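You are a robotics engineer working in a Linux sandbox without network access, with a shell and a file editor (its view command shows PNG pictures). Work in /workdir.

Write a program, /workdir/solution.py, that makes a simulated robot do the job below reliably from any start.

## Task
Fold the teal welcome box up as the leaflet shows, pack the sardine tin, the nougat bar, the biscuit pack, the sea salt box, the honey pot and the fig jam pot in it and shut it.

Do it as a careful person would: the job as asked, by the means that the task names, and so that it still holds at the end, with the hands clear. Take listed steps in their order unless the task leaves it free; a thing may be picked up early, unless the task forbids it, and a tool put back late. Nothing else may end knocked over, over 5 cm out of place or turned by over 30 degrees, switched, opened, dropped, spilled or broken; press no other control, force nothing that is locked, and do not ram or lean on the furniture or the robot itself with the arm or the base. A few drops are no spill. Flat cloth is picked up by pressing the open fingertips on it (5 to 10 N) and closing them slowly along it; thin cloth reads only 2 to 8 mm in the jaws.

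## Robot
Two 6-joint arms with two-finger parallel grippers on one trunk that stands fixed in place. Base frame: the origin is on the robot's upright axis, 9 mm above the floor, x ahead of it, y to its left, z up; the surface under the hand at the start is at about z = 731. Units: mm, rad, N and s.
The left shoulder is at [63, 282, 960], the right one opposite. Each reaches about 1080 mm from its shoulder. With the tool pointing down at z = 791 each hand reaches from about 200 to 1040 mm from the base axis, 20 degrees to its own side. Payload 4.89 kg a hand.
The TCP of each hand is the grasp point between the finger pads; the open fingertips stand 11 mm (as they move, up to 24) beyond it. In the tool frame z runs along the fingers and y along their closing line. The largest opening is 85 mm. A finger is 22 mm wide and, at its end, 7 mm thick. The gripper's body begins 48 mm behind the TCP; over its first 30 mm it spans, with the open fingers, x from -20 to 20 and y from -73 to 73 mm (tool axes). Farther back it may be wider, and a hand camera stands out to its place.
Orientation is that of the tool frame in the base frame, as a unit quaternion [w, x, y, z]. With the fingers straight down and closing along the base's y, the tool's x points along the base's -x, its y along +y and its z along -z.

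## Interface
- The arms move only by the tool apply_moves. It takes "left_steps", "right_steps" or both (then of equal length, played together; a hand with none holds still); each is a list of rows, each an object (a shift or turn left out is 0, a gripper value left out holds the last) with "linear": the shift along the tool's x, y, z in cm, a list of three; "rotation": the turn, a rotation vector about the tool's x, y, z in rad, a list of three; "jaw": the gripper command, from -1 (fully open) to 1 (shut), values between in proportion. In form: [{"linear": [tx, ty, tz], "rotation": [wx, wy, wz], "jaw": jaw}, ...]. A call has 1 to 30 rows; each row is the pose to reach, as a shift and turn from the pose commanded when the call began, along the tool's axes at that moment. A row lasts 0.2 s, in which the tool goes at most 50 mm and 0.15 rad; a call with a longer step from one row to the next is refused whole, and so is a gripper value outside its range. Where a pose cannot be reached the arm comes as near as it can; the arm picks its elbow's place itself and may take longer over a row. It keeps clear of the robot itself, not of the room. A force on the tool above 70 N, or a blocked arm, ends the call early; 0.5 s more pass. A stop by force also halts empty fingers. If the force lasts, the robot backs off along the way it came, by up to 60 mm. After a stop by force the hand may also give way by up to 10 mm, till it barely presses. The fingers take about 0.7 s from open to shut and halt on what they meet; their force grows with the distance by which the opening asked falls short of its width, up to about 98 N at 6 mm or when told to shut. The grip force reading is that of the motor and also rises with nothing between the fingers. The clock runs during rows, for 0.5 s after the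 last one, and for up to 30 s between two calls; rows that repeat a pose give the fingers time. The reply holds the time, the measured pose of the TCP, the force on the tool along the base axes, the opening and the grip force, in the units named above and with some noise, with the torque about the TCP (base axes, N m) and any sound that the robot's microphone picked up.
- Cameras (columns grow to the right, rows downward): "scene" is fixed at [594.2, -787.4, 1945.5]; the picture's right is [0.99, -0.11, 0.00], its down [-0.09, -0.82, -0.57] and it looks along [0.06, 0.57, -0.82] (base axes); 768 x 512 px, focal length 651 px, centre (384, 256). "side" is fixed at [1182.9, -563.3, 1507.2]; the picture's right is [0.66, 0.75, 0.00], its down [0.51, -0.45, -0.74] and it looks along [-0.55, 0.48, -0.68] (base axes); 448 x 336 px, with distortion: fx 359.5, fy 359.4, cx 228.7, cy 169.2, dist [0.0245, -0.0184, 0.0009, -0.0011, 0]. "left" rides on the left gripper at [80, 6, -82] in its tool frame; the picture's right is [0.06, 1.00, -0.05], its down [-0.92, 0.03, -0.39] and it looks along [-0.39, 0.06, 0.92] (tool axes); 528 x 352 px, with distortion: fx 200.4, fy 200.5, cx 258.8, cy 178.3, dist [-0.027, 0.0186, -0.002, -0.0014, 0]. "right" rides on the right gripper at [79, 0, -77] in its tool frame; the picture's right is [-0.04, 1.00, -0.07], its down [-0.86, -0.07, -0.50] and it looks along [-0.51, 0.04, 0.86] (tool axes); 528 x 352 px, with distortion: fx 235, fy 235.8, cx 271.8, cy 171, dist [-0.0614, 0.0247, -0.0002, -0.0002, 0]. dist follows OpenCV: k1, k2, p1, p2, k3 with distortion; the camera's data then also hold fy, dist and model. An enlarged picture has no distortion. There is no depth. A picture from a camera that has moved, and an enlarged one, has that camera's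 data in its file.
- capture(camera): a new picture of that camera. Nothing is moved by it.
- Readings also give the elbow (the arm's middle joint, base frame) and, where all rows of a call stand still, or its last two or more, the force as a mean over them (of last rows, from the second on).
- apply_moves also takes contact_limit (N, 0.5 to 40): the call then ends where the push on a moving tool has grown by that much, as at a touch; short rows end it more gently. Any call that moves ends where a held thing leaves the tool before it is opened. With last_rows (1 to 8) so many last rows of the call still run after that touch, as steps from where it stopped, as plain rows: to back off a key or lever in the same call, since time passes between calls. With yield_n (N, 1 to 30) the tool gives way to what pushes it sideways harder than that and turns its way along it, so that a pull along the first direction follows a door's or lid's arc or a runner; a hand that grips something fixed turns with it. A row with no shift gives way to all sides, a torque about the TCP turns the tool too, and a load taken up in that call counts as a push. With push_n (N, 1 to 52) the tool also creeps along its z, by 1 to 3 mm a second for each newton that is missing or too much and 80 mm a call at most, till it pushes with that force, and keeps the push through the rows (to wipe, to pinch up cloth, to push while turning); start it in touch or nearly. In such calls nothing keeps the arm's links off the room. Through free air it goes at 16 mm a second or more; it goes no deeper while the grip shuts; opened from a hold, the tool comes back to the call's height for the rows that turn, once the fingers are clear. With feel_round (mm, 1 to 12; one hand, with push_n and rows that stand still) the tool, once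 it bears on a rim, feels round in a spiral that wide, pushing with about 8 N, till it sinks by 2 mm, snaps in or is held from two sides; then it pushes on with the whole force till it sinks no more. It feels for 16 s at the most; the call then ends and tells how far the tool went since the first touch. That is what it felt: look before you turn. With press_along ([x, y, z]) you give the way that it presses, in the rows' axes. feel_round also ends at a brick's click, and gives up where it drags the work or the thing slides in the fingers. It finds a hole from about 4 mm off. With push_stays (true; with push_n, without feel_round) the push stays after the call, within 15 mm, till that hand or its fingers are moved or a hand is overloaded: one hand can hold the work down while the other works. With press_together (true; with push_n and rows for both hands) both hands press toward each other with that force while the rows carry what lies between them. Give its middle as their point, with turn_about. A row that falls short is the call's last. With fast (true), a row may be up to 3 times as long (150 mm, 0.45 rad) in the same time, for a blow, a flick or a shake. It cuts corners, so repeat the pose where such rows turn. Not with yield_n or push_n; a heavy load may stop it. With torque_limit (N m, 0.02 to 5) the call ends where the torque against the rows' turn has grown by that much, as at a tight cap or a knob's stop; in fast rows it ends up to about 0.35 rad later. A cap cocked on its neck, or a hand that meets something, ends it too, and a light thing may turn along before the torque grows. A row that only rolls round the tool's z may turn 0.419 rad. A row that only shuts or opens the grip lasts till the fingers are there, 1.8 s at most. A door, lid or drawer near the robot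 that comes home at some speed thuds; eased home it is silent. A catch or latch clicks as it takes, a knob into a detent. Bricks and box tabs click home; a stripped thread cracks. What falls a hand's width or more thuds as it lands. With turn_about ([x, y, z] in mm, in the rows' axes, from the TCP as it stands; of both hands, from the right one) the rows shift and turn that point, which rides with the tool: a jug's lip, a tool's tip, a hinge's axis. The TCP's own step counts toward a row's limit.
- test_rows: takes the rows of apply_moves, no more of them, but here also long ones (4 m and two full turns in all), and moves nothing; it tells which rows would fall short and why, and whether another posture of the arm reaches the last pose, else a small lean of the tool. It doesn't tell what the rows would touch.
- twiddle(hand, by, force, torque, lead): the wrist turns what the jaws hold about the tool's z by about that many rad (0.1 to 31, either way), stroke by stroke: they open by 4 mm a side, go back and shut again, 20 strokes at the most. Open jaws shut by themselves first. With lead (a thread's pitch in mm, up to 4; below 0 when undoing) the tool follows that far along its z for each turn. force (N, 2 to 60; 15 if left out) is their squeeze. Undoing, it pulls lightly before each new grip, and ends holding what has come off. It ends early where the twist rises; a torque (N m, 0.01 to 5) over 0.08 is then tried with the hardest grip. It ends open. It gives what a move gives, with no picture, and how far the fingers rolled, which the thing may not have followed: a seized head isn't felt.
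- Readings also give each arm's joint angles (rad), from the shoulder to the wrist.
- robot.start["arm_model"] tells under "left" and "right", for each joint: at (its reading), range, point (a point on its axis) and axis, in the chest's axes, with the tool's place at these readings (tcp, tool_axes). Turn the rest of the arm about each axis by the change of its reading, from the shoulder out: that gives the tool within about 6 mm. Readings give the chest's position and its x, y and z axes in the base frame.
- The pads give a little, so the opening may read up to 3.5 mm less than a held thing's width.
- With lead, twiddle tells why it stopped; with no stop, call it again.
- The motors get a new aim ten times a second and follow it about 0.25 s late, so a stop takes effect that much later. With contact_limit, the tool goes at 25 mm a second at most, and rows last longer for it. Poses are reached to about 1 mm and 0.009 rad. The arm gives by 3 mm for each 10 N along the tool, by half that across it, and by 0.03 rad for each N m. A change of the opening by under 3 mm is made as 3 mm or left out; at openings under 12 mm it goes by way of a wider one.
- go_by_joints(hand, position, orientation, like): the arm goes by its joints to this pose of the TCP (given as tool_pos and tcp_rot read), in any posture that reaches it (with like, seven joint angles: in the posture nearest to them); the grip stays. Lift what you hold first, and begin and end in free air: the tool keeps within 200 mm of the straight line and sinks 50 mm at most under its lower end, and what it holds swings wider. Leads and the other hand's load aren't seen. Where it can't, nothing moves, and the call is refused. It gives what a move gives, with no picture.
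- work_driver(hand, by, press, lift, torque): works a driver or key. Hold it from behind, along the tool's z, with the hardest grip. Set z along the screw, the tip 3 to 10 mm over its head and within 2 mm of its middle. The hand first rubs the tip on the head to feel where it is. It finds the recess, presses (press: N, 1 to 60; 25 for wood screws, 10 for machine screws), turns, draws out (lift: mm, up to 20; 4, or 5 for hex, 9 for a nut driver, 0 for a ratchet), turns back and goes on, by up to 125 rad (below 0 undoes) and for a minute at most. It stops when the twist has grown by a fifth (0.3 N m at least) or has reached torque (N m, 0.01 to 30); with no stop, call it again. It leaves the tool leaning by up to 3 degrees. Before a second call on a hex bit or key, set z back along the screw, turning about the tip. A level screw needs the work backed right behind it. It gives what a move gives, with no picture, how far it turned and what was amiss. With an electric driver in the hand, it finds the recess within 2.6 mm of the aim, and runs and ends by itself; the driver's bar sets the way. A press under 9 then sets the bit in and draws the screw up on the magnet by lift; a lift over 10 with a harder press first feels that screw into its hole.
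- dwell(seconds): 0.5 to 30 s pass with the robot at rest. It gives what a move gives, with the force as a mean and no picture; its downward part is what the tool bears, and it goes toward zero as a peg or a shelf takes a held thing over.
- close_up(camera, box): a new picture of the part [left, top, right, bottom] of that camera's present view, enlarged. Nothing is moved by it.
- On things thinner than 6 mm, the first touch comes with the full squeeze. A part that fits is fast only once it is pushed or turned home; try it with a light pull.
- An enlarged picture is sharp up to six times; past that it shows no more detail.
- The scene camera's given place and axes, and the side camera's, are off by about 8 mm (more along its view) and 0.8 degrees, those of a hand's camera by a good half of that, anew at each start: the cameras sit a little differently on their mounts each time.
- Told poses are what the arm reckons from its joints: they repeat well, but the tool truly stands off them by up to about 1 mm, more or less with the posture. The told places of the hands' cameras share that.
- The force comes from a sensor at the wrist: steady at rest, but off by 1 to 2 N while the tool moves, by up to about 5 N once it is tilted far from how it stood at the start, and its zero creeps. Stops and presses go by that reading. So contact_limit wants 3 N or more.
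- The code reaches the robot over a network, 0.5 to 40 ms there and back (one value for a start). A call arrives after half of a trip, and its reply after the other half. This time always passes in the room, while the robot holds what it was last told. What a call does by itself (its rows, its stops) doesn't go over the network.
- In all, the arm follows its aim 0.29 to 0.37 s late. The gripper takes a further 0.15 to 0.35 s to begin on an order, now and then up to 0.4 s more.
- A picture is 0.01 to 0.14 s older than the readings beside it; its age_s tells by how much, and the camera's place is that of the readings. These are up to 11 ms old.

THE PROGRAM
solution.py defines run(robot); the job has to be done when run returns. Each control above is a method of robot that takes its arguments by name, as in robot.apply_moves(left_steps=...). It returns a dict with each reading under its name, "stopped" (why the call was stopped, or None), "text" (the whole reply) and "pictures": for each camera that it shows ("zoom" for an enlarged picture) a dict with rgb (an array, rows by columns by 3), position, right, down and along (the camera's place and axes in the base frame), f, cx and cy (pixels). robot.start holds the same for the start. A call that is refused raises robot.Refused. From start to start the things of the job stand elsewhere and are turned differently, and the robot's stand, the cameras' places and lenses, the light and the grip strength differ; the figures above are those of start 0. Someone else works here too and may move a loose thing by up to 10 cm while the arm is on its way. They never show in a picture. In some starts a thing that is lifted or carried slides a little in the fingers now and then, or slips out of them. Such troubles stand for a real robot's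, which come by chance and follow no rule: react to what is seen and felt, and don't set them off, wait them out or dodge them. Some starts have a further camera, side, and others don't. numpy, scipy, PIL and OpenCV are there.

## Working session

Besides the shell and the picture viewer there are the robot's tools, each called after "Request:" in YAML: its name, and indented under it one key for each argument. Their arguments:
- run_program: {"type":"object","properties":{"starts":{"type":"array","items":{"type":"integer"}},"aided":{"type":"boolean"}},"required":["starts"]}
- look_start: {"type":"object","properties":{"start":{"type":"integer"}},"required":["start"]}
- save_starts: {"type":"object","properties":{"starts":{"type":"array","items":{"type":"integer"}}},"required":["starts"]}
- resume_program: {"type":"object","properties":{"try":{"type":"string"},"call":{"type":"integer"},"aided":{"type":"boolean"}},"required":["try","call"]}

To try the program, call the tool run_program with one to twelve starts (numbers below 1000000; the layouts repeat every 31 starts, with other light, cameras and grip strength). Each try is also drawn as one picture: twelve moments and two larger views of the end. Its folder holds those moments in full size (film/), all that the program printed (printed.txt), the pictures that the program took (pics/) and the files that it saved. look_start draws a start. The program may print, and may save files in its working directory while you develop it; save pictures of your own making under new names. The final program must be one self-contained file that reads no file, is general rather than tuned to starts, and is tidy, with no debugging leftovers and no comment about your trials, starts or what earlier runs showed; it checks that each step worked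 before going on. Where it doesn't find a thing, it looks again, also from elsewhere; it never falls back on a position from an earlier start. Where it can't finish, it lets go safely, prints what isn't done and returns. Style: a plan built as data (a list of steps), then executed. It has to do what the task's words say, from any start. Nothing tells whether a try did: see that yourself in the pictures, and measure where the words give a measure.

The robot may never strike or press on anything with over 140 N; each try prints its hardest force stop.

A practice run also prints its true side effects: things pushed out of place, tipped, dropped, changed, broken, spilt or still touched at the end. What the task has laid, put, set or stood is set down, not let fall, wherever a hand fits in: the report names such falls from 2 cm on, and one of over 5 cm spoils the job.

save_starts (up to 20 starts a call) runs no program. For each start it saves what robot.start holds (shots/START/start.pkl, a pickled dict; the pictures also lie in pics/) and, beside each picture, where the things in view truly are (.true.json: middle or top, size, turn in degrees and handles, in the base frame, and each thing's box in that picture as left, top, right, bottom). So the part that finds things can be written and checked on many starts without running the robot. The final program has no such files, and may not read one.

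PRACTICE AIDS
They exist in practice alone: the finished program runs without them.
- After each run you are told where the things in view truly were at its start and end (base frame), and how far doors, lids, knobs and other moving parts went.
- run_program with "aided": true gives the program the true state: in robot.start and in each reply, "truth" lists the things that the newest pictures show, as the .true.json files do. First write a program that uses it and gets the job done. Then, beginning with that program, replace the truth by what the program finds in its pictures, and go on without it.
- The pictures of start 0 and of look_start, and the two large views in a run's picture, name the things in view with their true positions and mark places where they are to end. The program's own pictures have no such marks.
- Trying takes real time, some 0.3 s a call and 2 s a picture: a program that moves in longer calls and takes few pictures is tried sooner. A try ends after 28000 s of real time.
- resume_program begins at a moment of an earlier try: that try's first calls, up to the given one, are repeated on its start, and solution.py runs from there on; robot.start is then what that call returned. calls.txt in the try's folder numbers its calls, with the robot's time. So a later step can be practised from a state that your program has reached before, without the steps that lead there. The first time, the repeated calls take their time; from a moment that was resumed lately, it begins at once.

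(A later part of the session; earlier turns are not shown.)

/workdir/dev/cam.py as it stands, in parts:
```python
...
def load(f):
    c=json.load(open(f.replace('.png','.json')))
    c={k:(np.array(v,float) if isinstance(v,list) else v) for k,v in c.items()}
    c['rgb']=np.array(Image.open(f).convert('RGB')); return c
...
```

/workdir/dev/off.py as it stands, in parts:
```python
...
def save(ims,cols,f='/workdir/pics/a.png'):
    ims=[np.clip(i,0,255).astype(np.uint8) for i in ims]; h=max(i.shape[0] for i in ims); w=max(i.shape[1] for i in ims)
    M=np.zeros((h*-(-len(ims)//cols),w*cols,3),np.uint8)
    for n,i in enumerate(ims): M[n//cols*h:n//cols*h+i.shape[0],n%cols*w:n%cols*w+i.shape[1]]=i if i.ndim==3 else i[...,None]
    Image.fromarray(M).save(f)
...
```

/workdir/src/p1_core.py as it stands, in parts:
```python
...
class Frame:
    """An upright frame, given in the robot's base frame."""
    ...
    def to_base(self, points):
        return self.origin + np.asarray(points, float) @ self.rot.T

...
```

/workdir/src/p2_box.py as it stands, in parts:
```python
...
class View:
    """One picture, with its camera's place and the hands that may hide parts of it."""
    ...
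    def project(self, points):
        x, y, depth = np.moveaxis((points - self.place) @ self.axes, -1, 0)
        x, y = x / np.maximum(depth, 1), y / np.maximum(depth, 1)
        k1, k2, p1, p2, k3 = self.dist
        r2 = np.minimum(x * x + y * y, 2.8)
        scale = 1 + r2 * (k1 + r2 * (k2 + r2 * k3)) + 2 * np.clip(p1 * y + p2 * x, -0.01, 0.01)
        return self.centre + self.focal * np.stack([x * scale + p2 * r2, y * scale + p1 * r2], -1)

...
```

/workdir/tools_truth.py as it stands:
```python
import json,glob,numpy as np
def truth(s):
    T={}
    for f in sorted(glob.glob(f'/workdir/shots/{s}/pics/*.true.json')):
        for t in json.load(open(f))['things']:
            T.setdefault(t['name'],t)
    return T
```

```bash
cd /workdir && cat src/p6_fold.py
```

```text
# ---------------------------------------------------------------------------------- folding

PRY_GAP = 26.0
GIVE = 0.36  # mm that a hand gives way for each newton across it
FLOOR_HOLD = ((0, -50), tool(-90, 0, -8))


def pry_poses(hand):
    """Where the fingers stand, upright, to lift the far side, the front and the lid off the table."""
    return {"far side": (vec(-SIDE_EDGE - 18, SIDE[hand] * 45, 0), tool(), PRY_GAP),
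            "front": (vec(0, FRONT_EDGE - 18, 0), tool(-90), PRY_GAP),
            "lid": (vec(0, FLAP_EDGE + 18, 0), tool(-90), PRY_GAP)}


def pry(arms, hand, edge, inward, lean, rot, lift, push):
    """Get the fingers under a flat panel: one drags its edge up, the other takes it over lower down.

    The wrist leans along `lean` meanwhile. Returns the edge's point as it was felt.
    """
    half = PRY_GAP / 2 + 7
    sense = -lean @ np.cross(Z, inward)
    first, second = (PAD * inward - half * lean) @ rot, (PAD * inward + half * lean) @ rot
    roll = np.degrees(np.arcsin(lift / (2 * half)))
    level = turn(Z, -4 * sense) @ rot
    raised = turn(inward, roll * sense) @ level
    swapped = turn(inward, roll * sense) @ turn(Z, 4 * sense) @ rot

    def corner_at(point, pose_rot=level, corner=first):
        return point - pose_rot @ corner, pose_rot, PRY_GAP

    start = edge - half * lean
    arms.travel(hand, corner_at(start - 7 * inward + 8 * Z))
    arms.move(hand, corner_at(start - 7 * inward - Z), corner_at(start + 3 * inward - Z), step=4)
    felt = arms.pose(hand)[0] + level @ first
    pressed = felt + inward * push * GIVE
    beside = pressed + 2 * half * cos_sin(roll)[0] * lean
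    arms.move(hand, corner_at(pressed - 0.3 * Z),
              corner_at(pressed + (lift + 0.5) * Z + 0.7 * inward, raised),
              corner_at(beside + Z + 0.7 * inward, swapped, second), step=2.2)
    return felt + half * lean


def hold_floor(job, hand):
    """Hold the flat blank down, the wrist leaning out of the other hand's way."""
    if hand not in job.arms.pressing:
        job.arms.lift_off(OTHER[hand])
        job.arms.travel(OTHER[hand], (vec(-30, -SIDE[hand] * 150, 150), tool(0, 10), PRY_GAP))
        place = vec(0, SIDE[hand] * 58, 0)
        lean = job.arms.least_lean(hand, lambda lean: [(place, tool(0, lean, SIDE[hand] * 25), 0)])
        job.arms.press(hand, place[:2], tool(0, lean, SIDE[hand] * 25), 50)
        job.eyes.track_box(OTHER[hand])


def angle_from_above(job, hand, panel, point):
    """Hover with the camera over the point and measure the panel's angle."""
    place = point + vec(-35, 0, 55)
    lean = job.arms.least_lean(hand, lambda lean: [(place, tool(0, lean), 0)])
    job.arms.travel(hand, (place, tool(0, lean), None), 80)
    return job.eyes.measure_angle(hand, panel)


def fold_side(job, panel, sign):
    """Lift a side wall and bend it well past upright, so that it stays up when it springs back."""
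    arms, rot = job.arms, tool()
    free_hands = [hand for hand in HANDS if hand not in arms.pressing]
    hand = min(free_hands, key=lambda hand: arms.lack(hand, pry_poses(hand)["far side"]))
    hold_floor(job, OTHER[hand])
    y, hinge, depth, bend = SIDE[hand] * 45, HALF_X, 9.0, 156

    def on_face(angle, radius, gap=None, deeper=0.0):
        c, s = cos_sin(angle)
        return vec(sign * (hinge + PAD + radius * c + 1.5 * s), y, 1.5 + radius * s - 1.5 * c - deeper), rot, gap

    def under_edge(angle):
        c, s = cos_sin(angle)
        return vec(sign * (hinge + PAD + 46.5 * c + 1.5 * s), y, 49.5 * s - 7), rot, None

    for push in (12, 15, 18, 20):
        if job.angles[panel] < 15:
            edge = pry(arms, hand, vec(sign * SIDE_EDGE, y, 0), -sign * X, SIDE[hand] * Y, rot, 7, push)
            hinge = sign * edge[0] - WALL
        else:
            arms.travel(hand, (vec(sign * (SIDE_EDGE + 16), y, 4), rot, PRY_GAP), 75)
        arms.move(hand, *map(under_edge, (12, 20, 30, 40, 50, 60)), on_face(75, 40), on_face(90, 37))
        arms.move(hand, on_face(95, 39, 0))
        for _ in range(6):
            arms.move(hand, *(on_face(angle, 40) for angle in (112, 125, 140)), on_face(bend, 40, None, depth), step=15)
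            lag = arms.pose(hand)[0][2] - on_face(bend, 40)[0][2]
            if lag < 2 - depth:
                break
            depth = min(14.0, depth + 0.7 * (lag - 2.7))
        arms.move(hand, *(on_face(angle, 37) for angle in (120, 100, 80, 65)))
        if angle_from_above(job, hand, panel, vec(sign * HALF_X, y, 50)) > 83:
            return
        bend += 3 * (job.angles[panel] > 15)
    raise Trouble(f"the {panel} does not stay up")


def fold_ear(job, panel, sign, hand):
    """Swing an ear of a standing side wall inward, far enough to stay across the box."""
    arms, end, bend = job.arms, SIDE[hand], 160
    hinge = vec(sign * HALF_X, end * EAR_HINGE, 22)
    if hand == "left":
        hold_floor(job, "right")
    else:
        hold_tray(job, 50)

    def on_face(angle, lean, radius=38):
        c, s = cos_sin(angle)
        normal = vec(sign * c, end * s, 0)
        return against(hinge + radius * vec(-sign * s, end * c, 0) + 1.5 * normal, normal, tool(0, lean))

    lean = arms.least_lean(hand, lambda lean: [(on_face(-55, lean)[0] + 60 * Z, tool(0, lean), 0)])
    for _ in range(3):
        start = max(job.angles[panel] - 35, -55) if job.angles[panel] > 20 else -55
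        arms.travel(hand, on_face(start, lean), 75)
        angles = [*np.arange(start + 15, bend, 15), *[bend, 140, 120, 140] * 3, *np.linspace(bend, 60, 6)]
        arms.move(hand, *(on_face(angle, lean) for angle in angles), step=25)
        if angle_from_above(job, hand, panel, vec(sign * 70, end * 100, 50)) > (80 if hand == "left" else 84):
            return
        bend += 4
    raise Trouble(f"the {panel} does not stay in")


def hook_front(job):
    """Lift the front panel, bend its top over first and then raise the wall; returns its hinge's y."""
    arms, rot = job.arms, tool(-90)
    for push in (12, 15, 18):
        hinge = pry(arms, "left", vec(0, FRONT_EDGE, 0), Y, X, rot, 12, push)[1] - HALF_Y - FRONT_EDGE

        def circle(angle, radius=78, y=0.0, z=1.5):
            return y - radius * cos_sin(angle)[0], z + radius * cos_sin(angle)[1]

        way = [(-100 * cos_sin(angle)[0], 103 * cos_sin(angle)[1] - 12) for angle in (12, 20, 28)]
        way += [circle(angle, 53, -46, 2 - (angle - 40) / 12) for angle in (50, 65, 76)]
        way += [*map(circle, (52, 62, 72, 82, 90, 100, 110, 117)), (41, 60), (43, 50), (43, 50), (43, 50), (41, 60)]
        way += [*map(circle, (117, 100, 85)), (-30, 78), (-60, 75), (-70, 110)]
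        arms.move("left", *((vec(0, hinge + y - PAD, z), rot, None) for y, z in way))
        arms.move("left", (vec(0, hinge - 90, 110), tool(0, 0, -30), 47), wait=1)
        arms.settle("left")
        if job.eyes.measure_front("left") > 20:
            return hinge
    raise Trouble("the front wall does not come up")


def roll_front(job):
    """Roll the inner wall over the ears and pinch it home, till its tabs click into the floor."""
    arms = job.arms
    hinge = hook_front(job)

    def inner_tip(y, z, lean, gap):
        return vec(0, hinge + y, z) - gap / 2 * upright(lean), tool(0, 0, -lean), gap

    def folding(angle, lean):
        c, s = cos_sin(angle)
        y = 6.8 + 33 * c + s
        return inner_tip(y, 50.7 - 33 * s - 1.5 * c, lean, (y + 2.5) / cos_sin(lean)[0])

    clicks = arms.clicks
    for _ in range(2):
        arms.travel("left", inner_tip(-60, 75, 30, 47), 100)
        over = ((-30, 77), (-10, 78), (10, 75), (26, 66), (35, 57), (39, 49))
        arms.move("left", *(inner_tip(y, z, 30, 47) for y, z in over), step=7)
        for angle, lean in ((15, 24), (30, 18), (45, 12), (60, 6)):
            arms.move("left", folding(angle, lean), step=3, wait=1)
        for y, z in ((22, 17), (19, 17), (16, 18), (13, 19), (10, 20), (7, 21)):
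            arms.move("left", inner_tip(y, z, 0, y + 1.5), step=3, wait=2)
        arms.move("left", inner_tip(12, 21, 0, 20), wait=3)
        top = vec(0, hinge + 11, 0)
        arms.move("left", inner_tip(12, 70, 0, 20), (top + 70 * Z, tool(), 0), step=20, wait=2)
        arms.move("left", (top + 40 * Z, tool(), None), step=5)
        arms.move("left", (top + 90 * Z, tool(), None))
        if arms.clicks >= clicks + 2:
            job.angles.update(dict.fromkeys(LOCKED, 90.0))
            return
    raise Trouble("the inner wall's tabs did not click home")


def hold_tray(job, force):
    """Hold the tray down with the left hand, just behind the front wall."""
    if "right" in job.arms.pressing:
        job.arms.lift_off("right")
        job.arms.travel("right", (vec(-30, 180, 150), tool(0, 10), 0))
    if "left" not in job.arms.pressing:
        job.arms.press("left", *FLOOR_HOLD, force)
        job.eyes.track_box("right")


def raise_back(job):
    """Lift the lid by its end and swing it up, which bends the back wall upright."""
    arms, rot = job.arms, tool(-90)
    corner = vec(0, -PAD, 14) @ rot

    def at_edge(angle, lean, radius):
        leaning = turn(X, -lean) @ rot
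        return HALF_Y * Y + radius * upright(angle) - leaning @ corner, leaning, None

    arc = [(20, 35), (30, 30), (45, 20), (60, 10), (75, 5)]
    for push in (8, 11, 14):
        length = pry(arms, "right", vec(0, FLAP_EDGE, 0), -Y, X, rot, 14, push)[1] - HALF_Y
        way = [(8, 0), (9, 35), *arc, (90, 0), (90, 0), (90, 0), *arc[::-1]]
        arms.move("right", *(at_edge(angle, lean, length - 2.8) for angle, lean in way),
                  at_edge(18, 35, length + 30), step=25)
        arms.travel("right", (vec(0, 330, 230), tool(0, 0, 25), 85), 200)
        if job.eyes.measure_angle("right", "back wall") > 12:
            return
    raise Trouble("the back wall does not come up")


LID_PLANE = 96.7  # y of the lid while it is held upright


def wing_path(sign, lean, angles):
    """The left fingers' poses on the outer face of a wing of the upright lid."""
    poses = []
    for angle in angles:
        c, s = cos_sin(angle)
        normal = vec(sign * s, c, 0)
        point = vec(sign * (LID_HALF + 30 * c), LID_PLANE - 30 * s, 155) + 1.5 * normal
        poses.append(against(point, normal, turn(X, 45) @ tool(0, lean)))
    return poses


def wing_lean(arms):
    return arms.least_lean("left", lambda lean: [(vec(-135, 135, 215), turn(X, 45) @ tool(0, lean), 0)])


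def take_lid(job):
    """Scoop the leaning lid up between the right fingers and grip it upright, across the flap's crease."""
    arms = job.arms
    rot = tool(0, wing_lean(arms))
    low = min(job.angles["back wall"] - 8, 14)

    def lower_tip(angle, tilt, depth, gap=85):
        lean = 90 - angle + tilt
        point = vec(0, HALF_Y, 1.5) + (FLAP_EDGE - HALF_Y - depth) * upright(angle) + 1.5 * upright(angle - 90)
        return point - gap / 2 * upright(-lean), turn(X, -lean) @ rot, gap

    way = [(40, -30, -12), (26, -30, -12), (low, -30, -12), (low, -25, 15), (24, -15, 15), (36, -5, 15),
           (48, 0, 25), (60, 0, 35), (72, 0, 45, 60), (82, 0, 55, 20)]
    arms.move("right", *(lower_tip(*point) for point in way), step=30)
    grip = vec(0, LID_PLANE, 197.5)
    arms.move("right", (grip, rot, 12), (grip, rot, 0), wait=4)
    if not 1.5 < arms.width("right") < 5:
        raise Trouble("the lid is not between the fingers")
    job.angles.update({"back wall": 76.0, "lid": 14.0})
    arms.lift_off("left")


def fold_wing(job, panel, sign):
    """Hook a wing forward by its top edge, then bend it almost flat onto the lid."""
    arms, bend = job.arms, 165
    lean = wing_lean(arms)
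    rot = turn(X, 45) @ tool(0, lean)

    def beside(out, y, z):
        return vec(sign * (LID_HALF + out), LID_PLANE + y, z), rot, 0

    for _ in range(3):
        arms.travel("left", beside(45, -90, 210), 200)
        if job.angles[panel] < 55:
            hook = (40, 35, 215), (40, 35, 181), (42, 5, 179), (34, -20, 170), (22, -28, 158)
            arms.move("left", beside(*hook[0]))
            arms.move("left", *(beside(*point) for point in hook[1:]), step=8)
        else:
            arms.move("left", *wing_path(sign, lean, [50]))
        angles = [*np.linspace(90, bend, 6), *[140, 115, 140, bend] * 3, *np.linspace(bend, 65, 6)]
        arms.move("left", *wing_path(sign, lean, angles), step=15)
        arms.move("left", beside(35, -90, 200), (vec(sign * LID_HALF - 55, -10, 200), rot, 0), wait=1)
        if job.eyes.measure_angle("left", panel) > 86:
            return
        bend += 4
    raise Trouble(f"the {panel} does not stay in")


def fold_flap(job):
    """Take the flap alone and turn it over while the lid is laid back; it is left springy."""
    arms = job.arms
    rot = tool(0, wing_lean(arms))
    hold_tray(job, 20)
    x, y, z = arms.pose("right")[0]
    arms.move("right", (vec(x, y - 3, z), rot, 12), wait=3)
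    arms.move("right", (vec(x, y - 3, 226), rot, 12), (vec(x, y, 226), rot, 0), step=20, wait=4)
    start = heading((y - HALF_Y, 211))

    def holding(lid, flap, gap=None, out=14):
        along = lid + 90 - start + flap
        return vec(x, HALF_Y, 1.5) + 211.3 * upright(lid) + out * upright(along), turn(X, along - 90) @ rot, gap

    way = (70, 20), (60, 32), (50, 45), (42, 58), (35, 70), (27, 85), (20, 100), (17, 117)
    arms.move("right", *(holding(*point) for point in way), step=15)
    held = 1.5 < arms.width("right") < 6
    arms.move("right", holding(20, 100), holding(24, 80), holding(27, 58), step=15)
    arms.move("right", holding(27, 58, 50), wait=3)
    arms.move("right", holding(27, 58, 50, 70))
    arms.travel("right", (vec(20, 250, 230), tool(0, 15), 85), 200)
    job.angles.update({"lid": 3.0, "flap": 58.0})
    job.eyes.measure_angle("right", "back wall")
    if not held or job.eyes.measure_angle("right", "flap") < 35:
        raise Trouble("the flap is not folded")
    arms.lift_off("left")


def shut_lid(job):
    """The right hand swings the lid down while the left tucks the flap in and then presses it flush."""
    arms, facing = job.arms, tool(-90, 0, -6)

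    def on_lid(wall, lid, radius, lean=45):
        normal = upright(wall + lid - 90)
        point = vec(0, HALF_Y, 1.5) + WALL * upright(wall) + radius * upright(wall + lid) + 1.5 * normal
        return against(point, normal, tool(0, 0, lean))

    def face_at(y, z):
        return vec(0, y, z) + PAD * facing[:, 0], facing, 0

    def on_flap(flap):
        tip = vec(0, HALF_Y, 1.5 + WALL) + LID * upright(158) + FLAP * upright(158 + flap) + 1.5 * upright(68 + flap)
        return face_at(tip[1], tip[2] - 7)

    for _ in range(3):
        arms.travel("left", (vec(-30, -90, 170), tool(0, 10), 0), 170)
        job.eyes.track_box("left")
        arms.travel("left", face_at(-125, 85), 120)
        low = min(job.angles["back wall"] - 6, 18)
        arms.travel("right", on_lid(low, 3, 215, 60), 200)
        arms.move("right", on_lid(low, 3, 150, 60), step=20)
        way = (35, 6, 150, 55), (55, 10, 150), (75, 14, 150), (86, 22, 150), (89, 35, 140), (89, 45, 120), (89, 55, 100), (89, 70, 80)
        arms.move("right", *(on_lid(*point) for point in way), step=15)
        arms.move("left", *map(on_flap, (50, 60, 70, 80, 90, 100)), face_at(-73, 62), step=5)
        arms.move_together({"right": [on_lid(89, 76, 80), on_lid(89, 80, 80), on_lid(89, 85, 80)],
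                            "left": [face_at(-73, 56), face_at(-74, 56), face_at(-76, 56)]}, step=2.5)
        arms.move("left", face_at(-95, 57), step=8)
        arms.travel("left", (vec(0, -55, 100), tool(-90), 0), 105)
        free = arms.force("left")
        for z in (74, 66, 58, 52.5):
            arms.move("left", (vec(0, -55, z), tool(-90), 0), step=6)
            if (arms.force("left") - free)[2] > 6:
                break
        arms.move_together({hand: [(arms.pose(hand)[0] + vec(0, SIDE[hand] * 70, 70), arms.pose(hand)[1], 0),
                                   (vec(0, SIDE[hand] * 260, 220), arms.pose(hand)[1], 0)] for hand in HANDS}, step=25)
        arms.rest("right")
        arms.travel("left", (vec(60, -110, 150), tool(-45, 15, -15), 85), 150)
        if job.eyes.lid_is_shut("left"):
            return
    raise Trouble("the lid does not stay shut")
```

```bash
cd /workdir && for s in 13 10 19 29; do echo == $s; cat runs/043_start$s/printed.txt | cut -c1-260; done; echo; grep -n -A60 'STEP make_room' runs/043_start19/full.txt | cut -c1-170 | head -70
```

```text
== 13
c0 t44 find_blank   |  e-1,-0,0
Trying again: the blank does not slide.
c21 t99 make_room   |  e-0,0,0
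c40 t139 far side FS=89/88 | FS88 FFE-32 FBE-32 e-0,-0,-1
c62 t168 near side NS=89/87 | FS88 FBE-32 NS87 NFE-32 NBE-32 e1,-1,0
Trying again: the far front ear does not stay in.
c79 t228 far front ear FFE=74/74 FFE=77/77 FFE=80/80 FFE=80/80 FFE=80/80 FFE=83/82 | FS81 FFE82 FBE-32 NS87 NBE-32 e1,-1,0
Trying again: the near front ear does not stay in.
c105 t290 near front ear NFE=72/75 NFE=77/78 NFE=80/80 NFE=80/80 NFE=80/80 NFE=83/82 | FS81 FBE-32 NS75 NFE82 NBE-32 e1,-1,0
c131 t367 roll_front  FW=43/42 WT=106/37 | FW89 WT88 IW91 FS90 FFE90 NS89 NFE90 e1,-2,0
c171 t414 far back ear FBE=80/78 FBE=83/81 FBE=84/84 | FW89 WT88 IW91 FS90 FFE90 FBE84 NS89 NFE90 e-1,0,0
Trying again: the near back ear does not stay in.
c193 t456 near back ear NBE=77/76 NBE=82/79 NBE=83/82 NBE=84/82 | FW89 WT88 IW91 FS90 FFE90 NS89 NFE90 NBE82 e-1,0,0
c211 t479 raise_back  BW=14/? | FW89 WT88 IW91 FS90 FFE90 FBE84 NS89 NFE90 e-1,0,0
c219 t490 take_lid   | FW89 WT88 IW91 lid62 flap8 FS90 NS89 NBE82 e1,59,0
Trying again: the far wing does not stay in.
c223 t587 far wing farW=54/0 farW=53/0 farW=54/0 farW=53/0 farW=53/0 farW=52/0 | BW19 lid63 flap7 FS90 FBE83 NBE82 e1,57,0
Stopped: the far wing does not stay in. Not done: fold the far wing in; fold the near wing in; fold the flap; pack the sardine tin; pack the nougat bar; pack the biscuit pack; pack the sea salt box; pack the honey pot; pack the fig jam pot; shut the lid.
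== 10
c0 t46 find_blank   |  e1,-1,-1
c23 t96 make_room   |  e0,-0,-0
c46 t136 far side FS=89/88 | FS88 FFE-32 FBE-32 e-0,-0,-0
c68 t162 near side NS=88/86 | FS88 FBE-32 NS86 NFE-33 NBE-33 e1,-0,-0
c84 t193 far front ear FFE=74/75 FFE=78/79 FFE=82/81 | FS81 FFE81 FBE-32 NS86 NBE-33 e1,-0,-0
c98 t225 near front ear NFE=76/76 NFE=80/79 NFE=83/82 | FS81 FBE-32 NS81 NFE82 NBE-33 e1,-0,-0
c112 t300 roll_front  FW=43/43 WT=46/38 | FW89 WT90 IW89 FS90 FFE90 NS90 NFE90 e1,-1,-0
c151 t346 far back ear FBE=80/78 FBE=83/81 FBE=86/84 | FW89 WT90 IW89 FS90 FFE90 FBE84 NS90 NFE90 e-0,0,-0
c173 t378 near back ear NBE=78/77 NBE=83/81 NBE=84/83 | FW89 WT90 IW89 FS90 FFE90 NS90 NFE90 NBE83 e-0,0,-0
c187 t401 raise_back  BW=30/? | FW89 WT90 IW89 flap1 FS90 FFE90 NS89 NFE90 e-0,0,-0
c195 t411 take_lid   | FW89 WT90 IW89 lid39 flap-2 FFE90 NS89 NFE90 e2,16,-0
c199 t452 far wing farW=76/78 farW=82/84 farW=88/89 | BW49 lid40 FS90 FBE87 farW89 NBE86 e2,25,-0
c218 t494 near wing nearW=80/76 nearW=84/83 nearW=90/88 | WT90 BW48 lid40 farW89 NS89 NBE86 nearW88 e2,25,-0
c237 t524 fold_flap  BW=28/? flap=62/? | FW89 WT90 IW89 flap62 FS90 FFE90 NS89 NFE90 e-1,1,0
c256 t560 pack sardine tin  | [-44 -32   4] y0 t0 e-0,-1,0
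c278 t589 pack nougat bar  | [-23  61   4] y1 t0 e-0,-0,0
c299 t630 pack biscuit pack  | [ 52 -33   4] y0 t0 e-0,-1,0
c320 t660 pack sea salt box  | [56 38  4] y0 t0 e0,-1,0
c339 t699 pack honey pot  | [-55  19   4] y0 t0 e0,-0,1
Trying again: it slipped out of the fingers.
c360 t753 pack fig jam pot  | [ 3 20  4] y35 t0 e0,-0,0
c392 t795 shut_lid  lid=98/93 flap=90/87 | FW89 WT90 IW89 lid93 flap87 NS89 NFE90 nearW88 e-1,-2,1
The box is folded, packed and shut.
== 19
c0 t44 find_blank   |  e-0,1,-0
Trying again: the blank does not slide.
Trying again: the blank does not slide.
c21 t213 make_room   |  e-1,0,-0
Stopped: the blank does not slide. Not done: make room to work; fold the far side up; fold the near side up; turn the far front ear in; turn the near front ear in; raise the front wall and roll it over the ears; turn the far back ear in; turn the near back ear
== 29
c0 t46 find_blank   |  e1,1,0
Trying again: the blank does not slide.
Trying again: the blank does not slide.
c22 t168 make_room   |  e1,0,-1
Stopped: the blank does not slide. Not done: make room to work; fold the far side up; fold the near side up; turn the far front ear in; turn the near front ear in; raise the front wall and roll it over the ears; turn the far back ear in; turn the near back ear

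16:STEP make_room  after call 21
17-  c22 t58 r [ 34.8 405.7 179.4] e [-0.1 -1.2 -0.8] F [ 0.1  1.2 -0.2] w84.8
18-  c24 t62 r [ 46.7 407.9  64. ] e [0.3 0.6 0.3] F [0.2 0.5 0.3] w70.9
19-  c26 t62 r [ 45.8 407.5  28.9] e [ 0.2 -0.1  0.2] F [-0.2  0.3 -0.2] w70.9
20-  c27 t64 r [ 46.  407.8   8.7] e [ 0.4  0.2 -0. ] F [ 0.  -0.2  0.3] w70.9
21-  c28 t66 r [ 45.5 407.9   8.7] e [-0.1  0.3 -0. ] F [0.7 0.1 0. ] w48.8
22-  c29 t67 r [ 45.5 407.9   8.2] e [-0.1  0.3 -0.6] F [ 1.   0.1 -0.2] w47.2
23-  c30 t68 r [ 45.6 407.8  28. ] e [ 0.   0.2 -0.8] F [ 0.5  0.2 -1.6] w47.2
24-  c31 t72 r [ 45.4 421.5  63.7] e [-0.5 -0.7 -0.1] F [-0.2  0.2 -1.4] w47.2
25-  c32 t75 r [ 45.2 422.5   8.1] e [-0.7  0.3  0.3] F [ 0.1 -0.1  0.7] w47.2
26-  c33 t77 r [ 45.1 422.2   8.5] e [-0.1 -0.3  0.4] F [-0.   0.6  0.1] w52.8
27-  c34 t78 r [ 45.8 422.9  62.6] e [ 0.7  0.4 -0.2] F [-0.5  0.5 -0.8] w52.8
28-  c35 t81 l [ 233.4 -414.5  349.8] e [ 0.   0.3 -0.2] F [ 0.5 -0.8 -0.6] w0.0
29-  c35 t81 r [202.3 385.8 349.7] e [ 1.4  1.2 -0.3] F [-0.4  0.1 -0.4] w0.0
30-  c37 t85 l [-22.2 -83.7  23.3] e [-2.2  0.3  1.5] F [-1.9 -0.4  0.5] w0.0
31-  c37 t85 r [-20.5 120.5  20.6] e [-0.5  1.5 -1.3] F [ 0.4  0.7 -0.4] w0.0
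32-  c38 t91 l [-44.5 -38.9  38.4] e [-1.9 -0.3  1.5] F [-0.9  0.2  0.5] w0.0
33-  c38 t91 r [ 39.4 147.8  35.8] e [-0.8  1.1 -1.1] F [ 0.8  0.4 -0.7] w0.0
34-  c39 t95 l [ 232.9 -415.4  350. ] e [-0.  -0.3 -0. ] F [-0.3 -1.  -0.7] w0.0
35-  c39 t95 r [200.9 384.1 350.1] e [-0.2 -0.2  0.1] F [ 0.4  0.1 -0.8] w0.0
36-  c41 t99 l [-21.1 -84.3  18.6] e [-1.1 -0.3 -0.2] F [-1.7 -0.5  0.3] w0.0
37-  c41 t99 r [-18.9 118.4  18.5] e [ 1.1 -0.6 -0.3] F [ 1.   0.7 -0.2] w0.0
38-  c42 t105 l [-43.6 -39.4  34. ] e [-1.  -0.8  0.2] F [-1.1 -0.2 -0.3] w0.0
39-  c42 t105 r [ 41.3 146.9  33.2] e [ 1.1  0.2 -0.6] F [ 0.3  0.6 -1. ] w0.0
40-  c43 t110 l [ 233.2 -415.3  350.6] e [ 0.2 -0.3  0.6] F [-0.1 -0.2 -0.5] w0.0
41-  c43 t110 r [201.6 384.3 349.9] e [ 0.4  0.  -0.1] F [-0.2  0.2 -0.5] w0.0
42-  c45 t114 l [-19.1 -83.5  14.7] e [ 0.9  0.5 -1.1] F [-1.9 -1.4  0.6] w0.0
43-  c45 t114 r [-20.6 118.4  15.9] e [-0.6 -0.6  0.1] F [0.7 0.7 0.2] w0.0
44-  c46 t120 l [-41.8 -37.9  29.8] e [ 0.6  0.6 -1. ] F [-1.5 -1.4  0. ] w0.0
45-  c46 t120 r [ 39.9 146.4  30.8] e [-0.4 -0.5 -0. ] F [ 0.5  0.1 -1. ] w0.0
46-  c47 t128 l [ 233.  -414.2  350.1] e [-0.3  0.7  0.1] F [-0.6 -0.3 -0.4] w0.0
47-  c47 t128 r [200.5 384.3 350. ] e [-0.7 -0.2 -0. ] F [-0.3 -0.5 -0.8] w0.0
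48-  c49 t132 l [-21.2 -83.7  22.8] e [-1.2  0.3  1. ] F [-1.4 -1.   0.5] w0.0
49-  c49 t132 r [-19.8 119.2  21.5] e [ 0.2  0.2 -0.3] F [0.2 0.8 0.4] w0.0
50-  c50 t138 l [-43.4 -39.   37.5] e [-0.9 -0.2  0.7] F [-1.5 -0.9 -0.2] w0.0
51-  c50 t138 r [ 40.4 146.8  36.6] e [ 0.4  0.2 -0.2] F [ 0.9  0.4 -0.6] w0.0
52-  c51 t142 l [ 233.5 -415.1  349.2] e [ 0.2 -0.1 -0.8] F [-0.6 -1.1 -0.2] w0.0
53-  c51 t142 r [200.9 384.5 349.9] e [-0.   0.2 -0.1] F [-0.3 -0.4 -0.5] w0.0
54-  c53 t146 l [-22.  -84.4  19.6] e [-2.  -0.4  0.7] F [-1.6 -0.4 -0.2] w0.0
55-  c53 t146 r [-19.3 119.5  17.6] e [ 0.7  0.5 -1.2] F [-0.1  1.  -0.3] w0.0
56-  c54 t152 l [-43.7 -39.7  34.6] e [-1.5 -1.   0.7] F [-1.8 -0.6 -0.6] w0.0
57-  c54 t152 r [ 41.1 147.2  33.3] e [ 0.9  0.5 -0.5] F [ 1.1  0.1 -0.8] w0.0
58-  c55 t156 l [ 233.6 -415.2  350.6] e [-0.1 -0.5  0.6] F [-0.5 -0.6 -0.4] w0.0
59-  c55 t156 r [201.6 384.6 349.8] e [ 0.6  0.  -0.2] F [-0.3  0.4 -0.3] w0.0
60-  c57 t160 l [-21.8 -84.5  16.3] e [-1.8 -0.5  0.5] F [-1.7  0.   0.3] w0.0
61-  c57 t160 r [-20.8 118.5  16.7] e [-0.8 -0.4  0.8] F [0.6 0.7 0.5] w0.0
62-  c58 t166 l [-44.8 -40.   30.4] e [-2.2 -1.2 -0.5] F [-2.  -0.7  0. ] w0.0
63-  c58 t166 r [ 38.9 146.4  31.3] e [-0.9 -0.3  0.4] F [-0.2  0.5 -0.6] w0.0
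64-  c59 t175 l [ 233.5 -415.1  349.5] e [ 0.  -0.3 -0.5] F [-0.4 -0.4 -0.1] w0.0
65-  c59 t175 r [200.6 384.9 350.2] e [-0.   0.4  0.2] F [-0.5 -0.1 -0.4] w0.0
66-  c61 t179 l [-19.1 -83.3  21.4] e [ 0.9  0.7 -0.4] F [-1.7  0.   0.4] w0.0
67-  c61 t179 r [-20.8 118.8  22. ] e [-0.8 -0.2  0.2] F [ 0.3  0.7 -0.1] w0.0
68-  c62 t185 l [-41.5 -38.8  36. ] e [ 0.9  0.1 -0.9] F [-1.6 -0.8 -0.4] w0.0
69-  c62 t185 r [ 40.  146.4  36.7] e [-0.  -0.1 -0.1] F [ 0.3  0.7 -1. ] w0.0
70-  c63 t189 l [ 233.4 -414.6  350.1] e [-0.2  0.4  0.1] F [-0.1 -0.4  0.4] w0.0
71-  c63 t189 r [200.3 383.7 349.9] e [-0.2 -0.5 -0.1] F [-0.7 -0.2 -0.9] w0.0
72-  c65 t193 l [-19.2 -82.7  21. ] e [0.8 1.2 2.2] F [-2.  -0.9  1. ] w0.0
73-  c65 t193 r [-19.3 119.1  18.5] e [ 0.7  0.1 -0.3] F [ 0.1  0.9 -0.9] w0.0
74-  c66 t199 l [-41.6 -37.7  34.8] e [0.4 1.2 0.9] F [-1.9 -0.4  0.2] w0.0
75-  c66 t199 r [ 40.3 146.7  33.1] e [ 0.   0.1 -0.7] F [0.4 1.3 0. ] w0.0
76-  c67 t203 l [ 234.7 -414.6  350.6] e [0.2 0.1 0.6] F [ 0.2 -0.9 -0.1] w0.0
```

```bash
cd /workdir && ls runs/043_start10 runs/043_start10/film; cat mont.py | head -40; cat dev/off.py
```

```text
runs/043_start10:
calls.txt
film
film.png
full.txt
log.pkl
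pics
printed.txt
solution.py
st112.pkl
st151.pkl
st173.pkl
st187.pkl
st195.pkl
st199.pkl
st218.pkl
st23.pkl
st237.pkl
st256.pkl
st278.pkl
st299.pkl
st320.pkl
st339.pkl
st360.pkl
st392.pkl
st46.pkl
st68.pkl
st84.pkl
st98.pkl

runs/043_start10/film:
00_0s.png
01_48s.png
02_97s.png
03_136s.png
04_204s.png
05_301s.png
06_411s.png
07_506s.png
08_578s.png
09_630s.png
10_737s.png
11_798s.png
import sys
from PIL import Image
out,cols=sys.argv[1],int(sys.argv[2]); ims=[Image.open(f).convert('RGB') for f in sys.argv[3:]]
w=max(i.width for i in ims); h=max(i.height for i in ims)
k=min(1,1400/(w*cols)); w,h=int(w*k),int(h*k)
M=Image.new('RGB',(w*cols,h*((len(ims)+cols-1)//cols)))
for n,i in enumerate(ims):
    s=min(w/i.width,h/i.height); M.paste(i.resize((int(i.width*s),int(i.height*s)),Image.LANCZOS),(n%cols*w,n//cols*h))
M.save(out)
import sys,pickle,time,glob,numpy as np,cv2
sys.path[:0]=['/workdir','/workdir/dev']
from tools_truth import truth
from PIL import Image
np.set_printoptions(precision=1,suppress=True,linewidth=200)
for f in sorted(glob.glob('/workdir/src/p[0-9]*.py')): exec(compile(open(f).read(),f,'exec'))
class Fake:
    def __init__(s,n): s.start=pickle.load(open(f'/workdir/shots/{n}/start.pkl','rb'))
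    def capture(s,camera): return s.start
def true_frame(T):
    b=T['teal welcome box']; return Frame(vec(*b['centre'][:2],b['foot_top_z'][0]),b['yaw'])
def save(ims,cols,f='/workdir/pics/a.png'):
    ims=[np.clip(i,0,255).astype(np.uint8) for i in ims]; h=max(i.shape[0] for i in ims); w=max(i.shape[1] for i in ims)
    M=np.zeros((h*-(-len(ims)//cols),w*cols,3),np.uint8)
    for n,i in enumerate(ims): M[n//cols*h:n//cols*h+i.shape[0],n%cols*w:n%cols*w+i.shape[1]]=i if i.ndim==3 else i[...,None]
    Image.fromarray(M).save(f)
class Replay:
    def __init__(s,d):
        s.L=pickle.load(open(f'/workdir/runs/{d}/log.pkl','rb')); s.start=s.L['start']; s.shots=s.L['shots']
        if 'arm_model' not in s.start: s.start['arm_model']=Fake(0).start['arm_model']
        s.arms=Arms(s); s.angles=dict.fromkeys(PANELS,0.0); s.eyes=Eyes(s.arms,s.angles)
    def view(s,i,like=None):
        h=s.shots[i]; k=s.shots[like] if like is not None else h
        s.arms.state=h['state']; s.arms.frame=Frame(*k['frame']); s.angles.update(h['angles']); s.eyes.errors=dict(k['errors'])
        s.arms.gap={a:s.arms.width(a) for a in HANDS}
        p=dict(h['pic']); p['rgb']=cv2.imdecode(p['rgb'],1); return View(h['camera'],p,s.arms.solids(),k['errors'][h['camera']])
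```

```bash
cd /workdir && for s in 13 10; do echo == $s; sed -n '/STEP raise_back/,/STEP fold_wing far/p' runs/043_start$s/full.txt | cut -c1-200; done; echo; sed -n '/STEP make_room/,/STEP fold_side far/p' runs/043_start13/full.txt | cut -c1-120 | grep -v ' 3[45][0-9]\.[0-9 ]\]'; echo; sed -n '/STEP make_room/,/STEP fold_side far/p' runs/043_start29/full.txt | cut -c1-120 | grep -v ' 3[45][0-9]\.[0-9 ]\]' | head -24; sed -n 185,200p runs/043_start10/calls.txt | cut -c1-200
```

```text
== 13
STEP raise_back  after call 211
  c212 t460 r [  0.6 358.    8. ] e [ 1.4 -0.2  0. ] F [0.2 0.4 0.1] w26.0
  c213 t462 r [ -1.2 351.3   0.3] e [-0.4  3.1  1.3] F [-0.1  8.4  2.7] w26.0
  c214 t465 r [ -1.1 350.7   8.1] e [-0.2  3.   0. ] F [-0.5  9.3 -1.5] w26.0
  c216 t475 r [ -0.4 356.6  69.6] e [-0.4  0.5  0.1] F [0.2 1.2 0.2] w26.0
  c217 t479 r [ -0.  331.3 230. ] e [-0.   1.3 -0. ] F [-0.2  1.9 -0.1] w85.2
c211 t479 raise_back  BW=14/? | FW89 WT88 IW91 FS90 FFE90 FBE84 NS89 NFE90 e-1,0,0
STEP take_lid  after call 219
  c220 t485 r [ -0.5 105.7 198.7] e [-0.5  0.1  0.7] F [0.1 1.8 0.1] w20.4
  c221 t488 r [ -0.3  96.8 197.1] e [-0.3  0.1 -0.4] F [3.1 2.4 0. ] w2.7
  c222 t490 l [  2.5 -45.   78. ] e [  3.9  -1.8 -26. ] F [0.6 0.5 0.1] w0.0
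c219 t490 take_lid   | FW89 WT88 IW91 lid62 flap8 FS90 NS89 NBE82 e1,59,0
STEP fold_wing far wing after call 223
== 10
STEP raise_back  after call 187
  c188 t382 r [ -0.5 358.1   6.9] e [ 0.3 -0.1 -1.1] F [-0.7  0.2  0.1] w25.9
  c189 t384 r [ -1.  351.2   0.7] e [-0.2  3.   1.7] F [0.2 8.8 2.9] w25.9
  c190 t387 r [ -0.7 350.5   8.1] e [ 0.   2.9 -0.3] F [-1.4  8.4 -0.4] w25.6
  c192 t397 r [  0.1 356.3  69.3] e [ 0.1  0.3 -0.2] F [0.1 0.1 0.9] w25.9
  c193 t401 r [  0.2 330.5 230. ] e [0.2 0.5 0. ] F [-0.8  0.5  0.7] w85.1
c187 t401 raise_back  BW=30/? | FW89 WT90 IW89 flap1 FS90 FFE90 NS89 NFE90 e-0,0,-0
STEP take_lid  after call 195
  c196 t407 r [ -0.6 105.5 199.7] e [-0.6 -0.   1.7] F [0.4 1.  1.1] w19.6
  c197 t409 r [ -0.2  97.6 199.1] e [-0.2  0.9  1.6] F [-1.5  2.3  2.8] w3.2
  c198 t411 l [  1.4 -45.   78.5] e [  3.3  -0.9 -25.6] F [-1.  -1.   0.7] w0.0
c195 t411 take_lid   | FW89 WT90 IW89 lid39 flap-2 FFE90 NS89 NFE90 e2,16,-0
STEP fold_wing far wing after call 199

STEP make_room  after call 21
  c24 t57 l [-19.5 -84.3  21.8] e [ 0.5 -0.3 -0.1] F [-0.  -0.1  0.3] w0.0
  c24 t57 r [-19.9 118.4  22.3] e [ 0.1 -0.6  0.5] F [-0.4  0.8 -0.3] w0.0
  c25 t61 l [ -7.6 -76.   36.9] e [0.5 0.  0. ] F [-0.1  0.2  0. ] w0.0
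  c25 t61 r [-37. 125.  37.] e [-0.6  0.   0.2] F [ 0.1  0.9 -0.5] w0.0
  c28 t68 l [-20.2 -84.3  18.4] e [-0.2 -0.3 -0.5] F [-0.1  0.2  0.2] w0.0
  c28 t68 r [-22.  119.6  19.5] e [-2.   0.6  0.7] F [-0.4  1.   0.8] w0.0
  c29 t72 l [-12.1 -82.3  33.6] e [ 0.2 -0.5 -0.3] F [ 0.2  0.7 -0.1] w0.0
  c29 t72 r [-27.8 120.8  34.1] e [-1.8  0.1  0.3] F [-0.1  1.  -0.6] w0.0
  c32 t80 l [-20.1 -84.7  15.1] e [-0.1 -0.7 -0.7] F [-0.1  0.8  0.1] w0.0
  c32 t80 r [-21.5 120.9  14.9] e [-1.5  1.9 -0.9] F [-0.3  0.9  0.5] w0.0
  c33 t84 l [-15.4 -84.6  29.9] e [ 0.2 -1.1 -0.9] F [-0.   0.6  0.1] w0.0
  c33 t84 r [-24.9 122.   29.7] e [-2.   2.5 -1.1] F [ 0.1  1.  -0.6] w0.0
  c36 t91 l [-19.7 -82.5  22.8] e [0.3 1.5 1. ] F [ 0.4  0.2 -0.4] w0.0
  c36 t91 r [-20.7 118.4  22.2] e [-0.7 -0.6  0.4] F [-0.7  1.   0. ] w0.0
  c37 t96 l [-10.2 -82.6  37.5] e [0.4 1.8 0.6] F [-0.2  0.2 -0.1] w0.0
  c37 t96 r [ -8.7 118.7  37.7] e [-0.6  0.2  0.9] F [-0.5  0.5 -0.5] w0.0
c21 t99 make_room   |  e-0,0,0
STEP fold_side far side after call 40

STEP make_room  after call 22
  c25 t59 l [-28.7 -83.2  23.8] e [ 1.2  1.8 -0.4] F [-0.7  0.3  0.6] w0.0
  c25 t59 r [-20.9 119.1  22.6] e [-0.9  0.1  0.8] F [-0.5  1.  -0.7] w0.0
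  c26 t64 l [  6.  -78.7  37.7] e [ 1.3  1.5 -1.5] F [-0.3  0.  -0.2] w0.0
  c26 t64 r [-42.7 118.4  37.1] e [-0.6 -0.2  0.3] F [-0.3  0.3 -1.2] w0.0
  c29 t73 l [-29.  -83.8  19.7] e [ 0.5  0.7 -1. ] F [-0.8  0.1  0.2] w0.0
  c29 t73 r [-18.9 117.8  19.2] e [ 1.1 -1.2  0.4] F [ 0.1  0.2 -0.5] w0.0
  c30 t77 l [ -2.3 -82.1  35.2] e [ 0.1  0.6 -0.5] F [-0.8  0.6 -0.3] w0.0
  c30 t77 r [-37.  117.5  34.1] e [ 1.3 -0.4  0.3] F [-0.3  0.2 -1.7] w0.0
  c33 t86 l [-29.8 -84.9  18.3] e [-0.3 -0.5  0.5] F [-0.4 -0.  -0.4] w0.0
  c33 t86 r [-19.8 118.8  15.9] e [ 0.2 -0.2  0.1] F [ 0.2 -0.2 -0.7] w0.0
  c34 t90 l [ -4.2 -83.1  32.9] e [-0.4 -0.2  0.1] F [-0.5 -0.2 -0.3] w0.0
  c34 t90 r [-32.2 119.2  30.8] e [-0.1  0.4 -0. ] F [-0.2  0.9 -1.5] w0.0
  c37 t100 l [-29.4 -85.6  23.2] e [-1.2 -1.5 -0. ] F [-0.4  0.1  0.1] w0.0
  c37 t100 r [-20.9 120.7  20.5] e [-0.9  1.7 -1.3] F [-0.8  0.8 -0.3] w0.0
  c38 t104 l [-12.2 -90.2  38.3] e [-1.3 -1.3  0.1] F [-0.3  0.4 -0.6] w0.0
  c38 t104 r [-10.8 115.3  35.5] e [-0.5  1.  -1.3] F [ 0.1  0.6 -1. ] w0.0
  c41 t112 l [-27.5 -85.8  20.6] e [-0.6 -1.7  0.7] F [0.  0.5 0.8] w0.0
  c41 t112 r [-20.9 119.3  18.1] e [-0.9  0.4 -0.8] F [-0.3  0.5 -0.5] w0.0
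  c42 t116 l [-19.3 -85.8  34.8] e [-1.1 -1.6 -0.1] F [-0.3  0.1 -0.2] w0.0
  c42 t116 r [-18.3 119.7  33.1] e [-1.2  0.8 -0.8] F [-0.4  0.  -1.5] w0.0
  c45 t125 l [-27.5 -84.3  18.3] e [-0.6 -0.2  1.4] F [-0.  -0.4  0.8] w0.0
  c45 t125 r [-20.3 118.1  16.7] e [-0.3 -0.9  0.9] F [ 0.6  0.5 -0.7] w0.0
  c46 t129 l [-19.7 -84.9  32.1] e [-0.5 -0.2  0.2] F [-0.1 -0.2 -0.8] w0.0
185 378.3 s apply_moves
186 378.3 s capture
187 378.6 s capture
188 382.2 s apply_moves
189 384.1 s apply_moves
190 387.1 s apply_moves
191 393.7 s apply_moves
192 396.8 s apply_moves
193 400.8 s apply_moves
194 400.8 s capture
195 401.5 s capture
196 406.6 s apply_moves
197 409.0 s apply_moves
198 410.6 s apply_moves
199 410.7 s capture
200 415.3 s apply_moves
```

View /workdir/runs/043_start10/film.png

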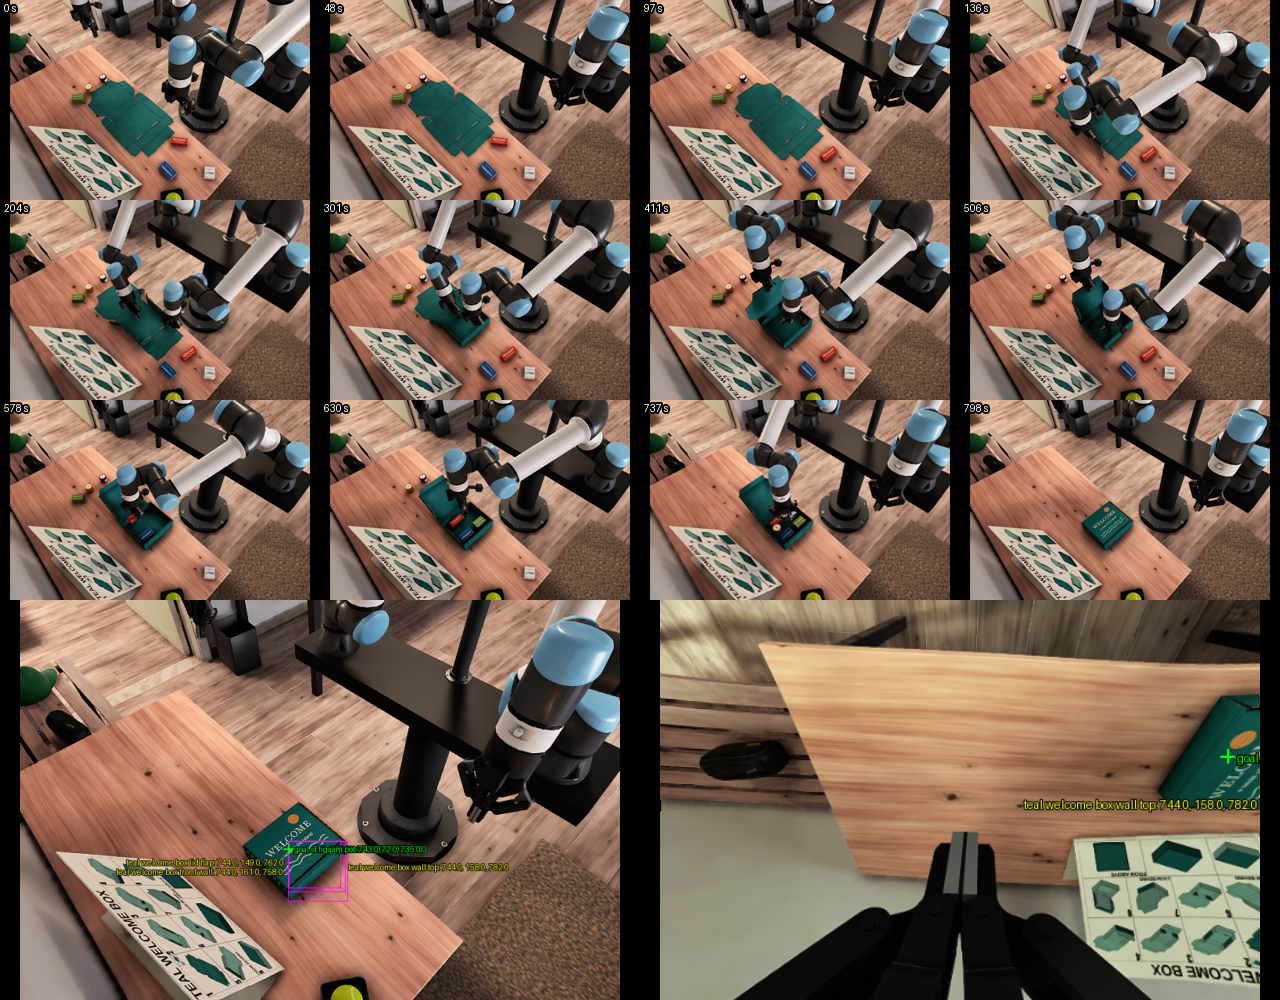

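```bash
cd /workdir && cat > dev/show.py <<'E'
import sys; sys.path.insert(0,'/workdir/dev')
from off import *
# usage: show.py dir tagprefix[,tagprefix] [cols] [max]
ims=[]
for d in sys.argv[1].split(','):
    L=pickle.load(open(f'/workdir/runs/{d}/log.pkl','rb'))['shots']
    sel=[(i,h) for i,h in enumerate(L) if h['tag'].startswith(tuple(sys.argv[2].split(','))) or str(i) in sys.argv[2].split(',')]
    if len(sys.argv)>4: sel=eval('sel[%s]'%sys.argv[4])
    for i,h in sel:
        im=cv2.imdecode(h['pic']['rgb'],1)
        if h['camera']=='scene':
            p=dict(h['pic']); p['rgb']=im; v=View('scene',p,[],h['errors']['scene']); c=v.project(Frame(*h['frame']).to_base((0,50,50))).astype(int)
            c=np.clip(c,(132,88),(768-132,512-88)); im=cv2.resize(im[c[1]-88:c[1]+88,c[0]-132:c[0]+132],(528,352),interpolation=cv2.INTER_CUBIC)
        im=cv2.resize(im,(444,296),interpolation=cv2.INTER_AREA); cv2.putText(im,'%d %s'%(i,h['tag']),(3,14),0,.5,(255,255,0)); ims.append(im)
        print(i,h['camera'],h['tag'],' '.join('%s%.0f'%(''.join(w[0] for w in n.split()[3:]).upper(),h['T'][n]['now']) for n in h['fresh'] if 'now' in h['T'][n]), 'BOX' if 'teal welcome box' in h['fresh'] else '')
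save(ims,int(sys.argv[3]) if len(sys.argv)>3 else 3)
E
python3 dev/show.py 043_start13,043_start10 raise_back,take_lid 3
```

```text
47 right raise_back  IW91 FW89 WT88 LFE90 RFE90 LS90 RS89 LBE84 BOX
48 scene raise_back  IW91 FW89 WT88 LFE90 RFE90 LS90 RS89 LBE84 BOX
49 scene take_lid  LF8 WT88 IW91 L62 RS89 FW89 RBE82 LS90 BOX
41 right raise_back  IW89 FW89 WT90 LFE90 RFE90 LS90 RS89 LF1 BOX
42 scene raise_back  IW89 FW89 WT90 LFE90 RFE90 LS90 RS89 LF1 BOX
43 scene take_lid  LF-2 WT90 IW89 FW89 L39 RFE90 LFE90 RS89 BOX
```

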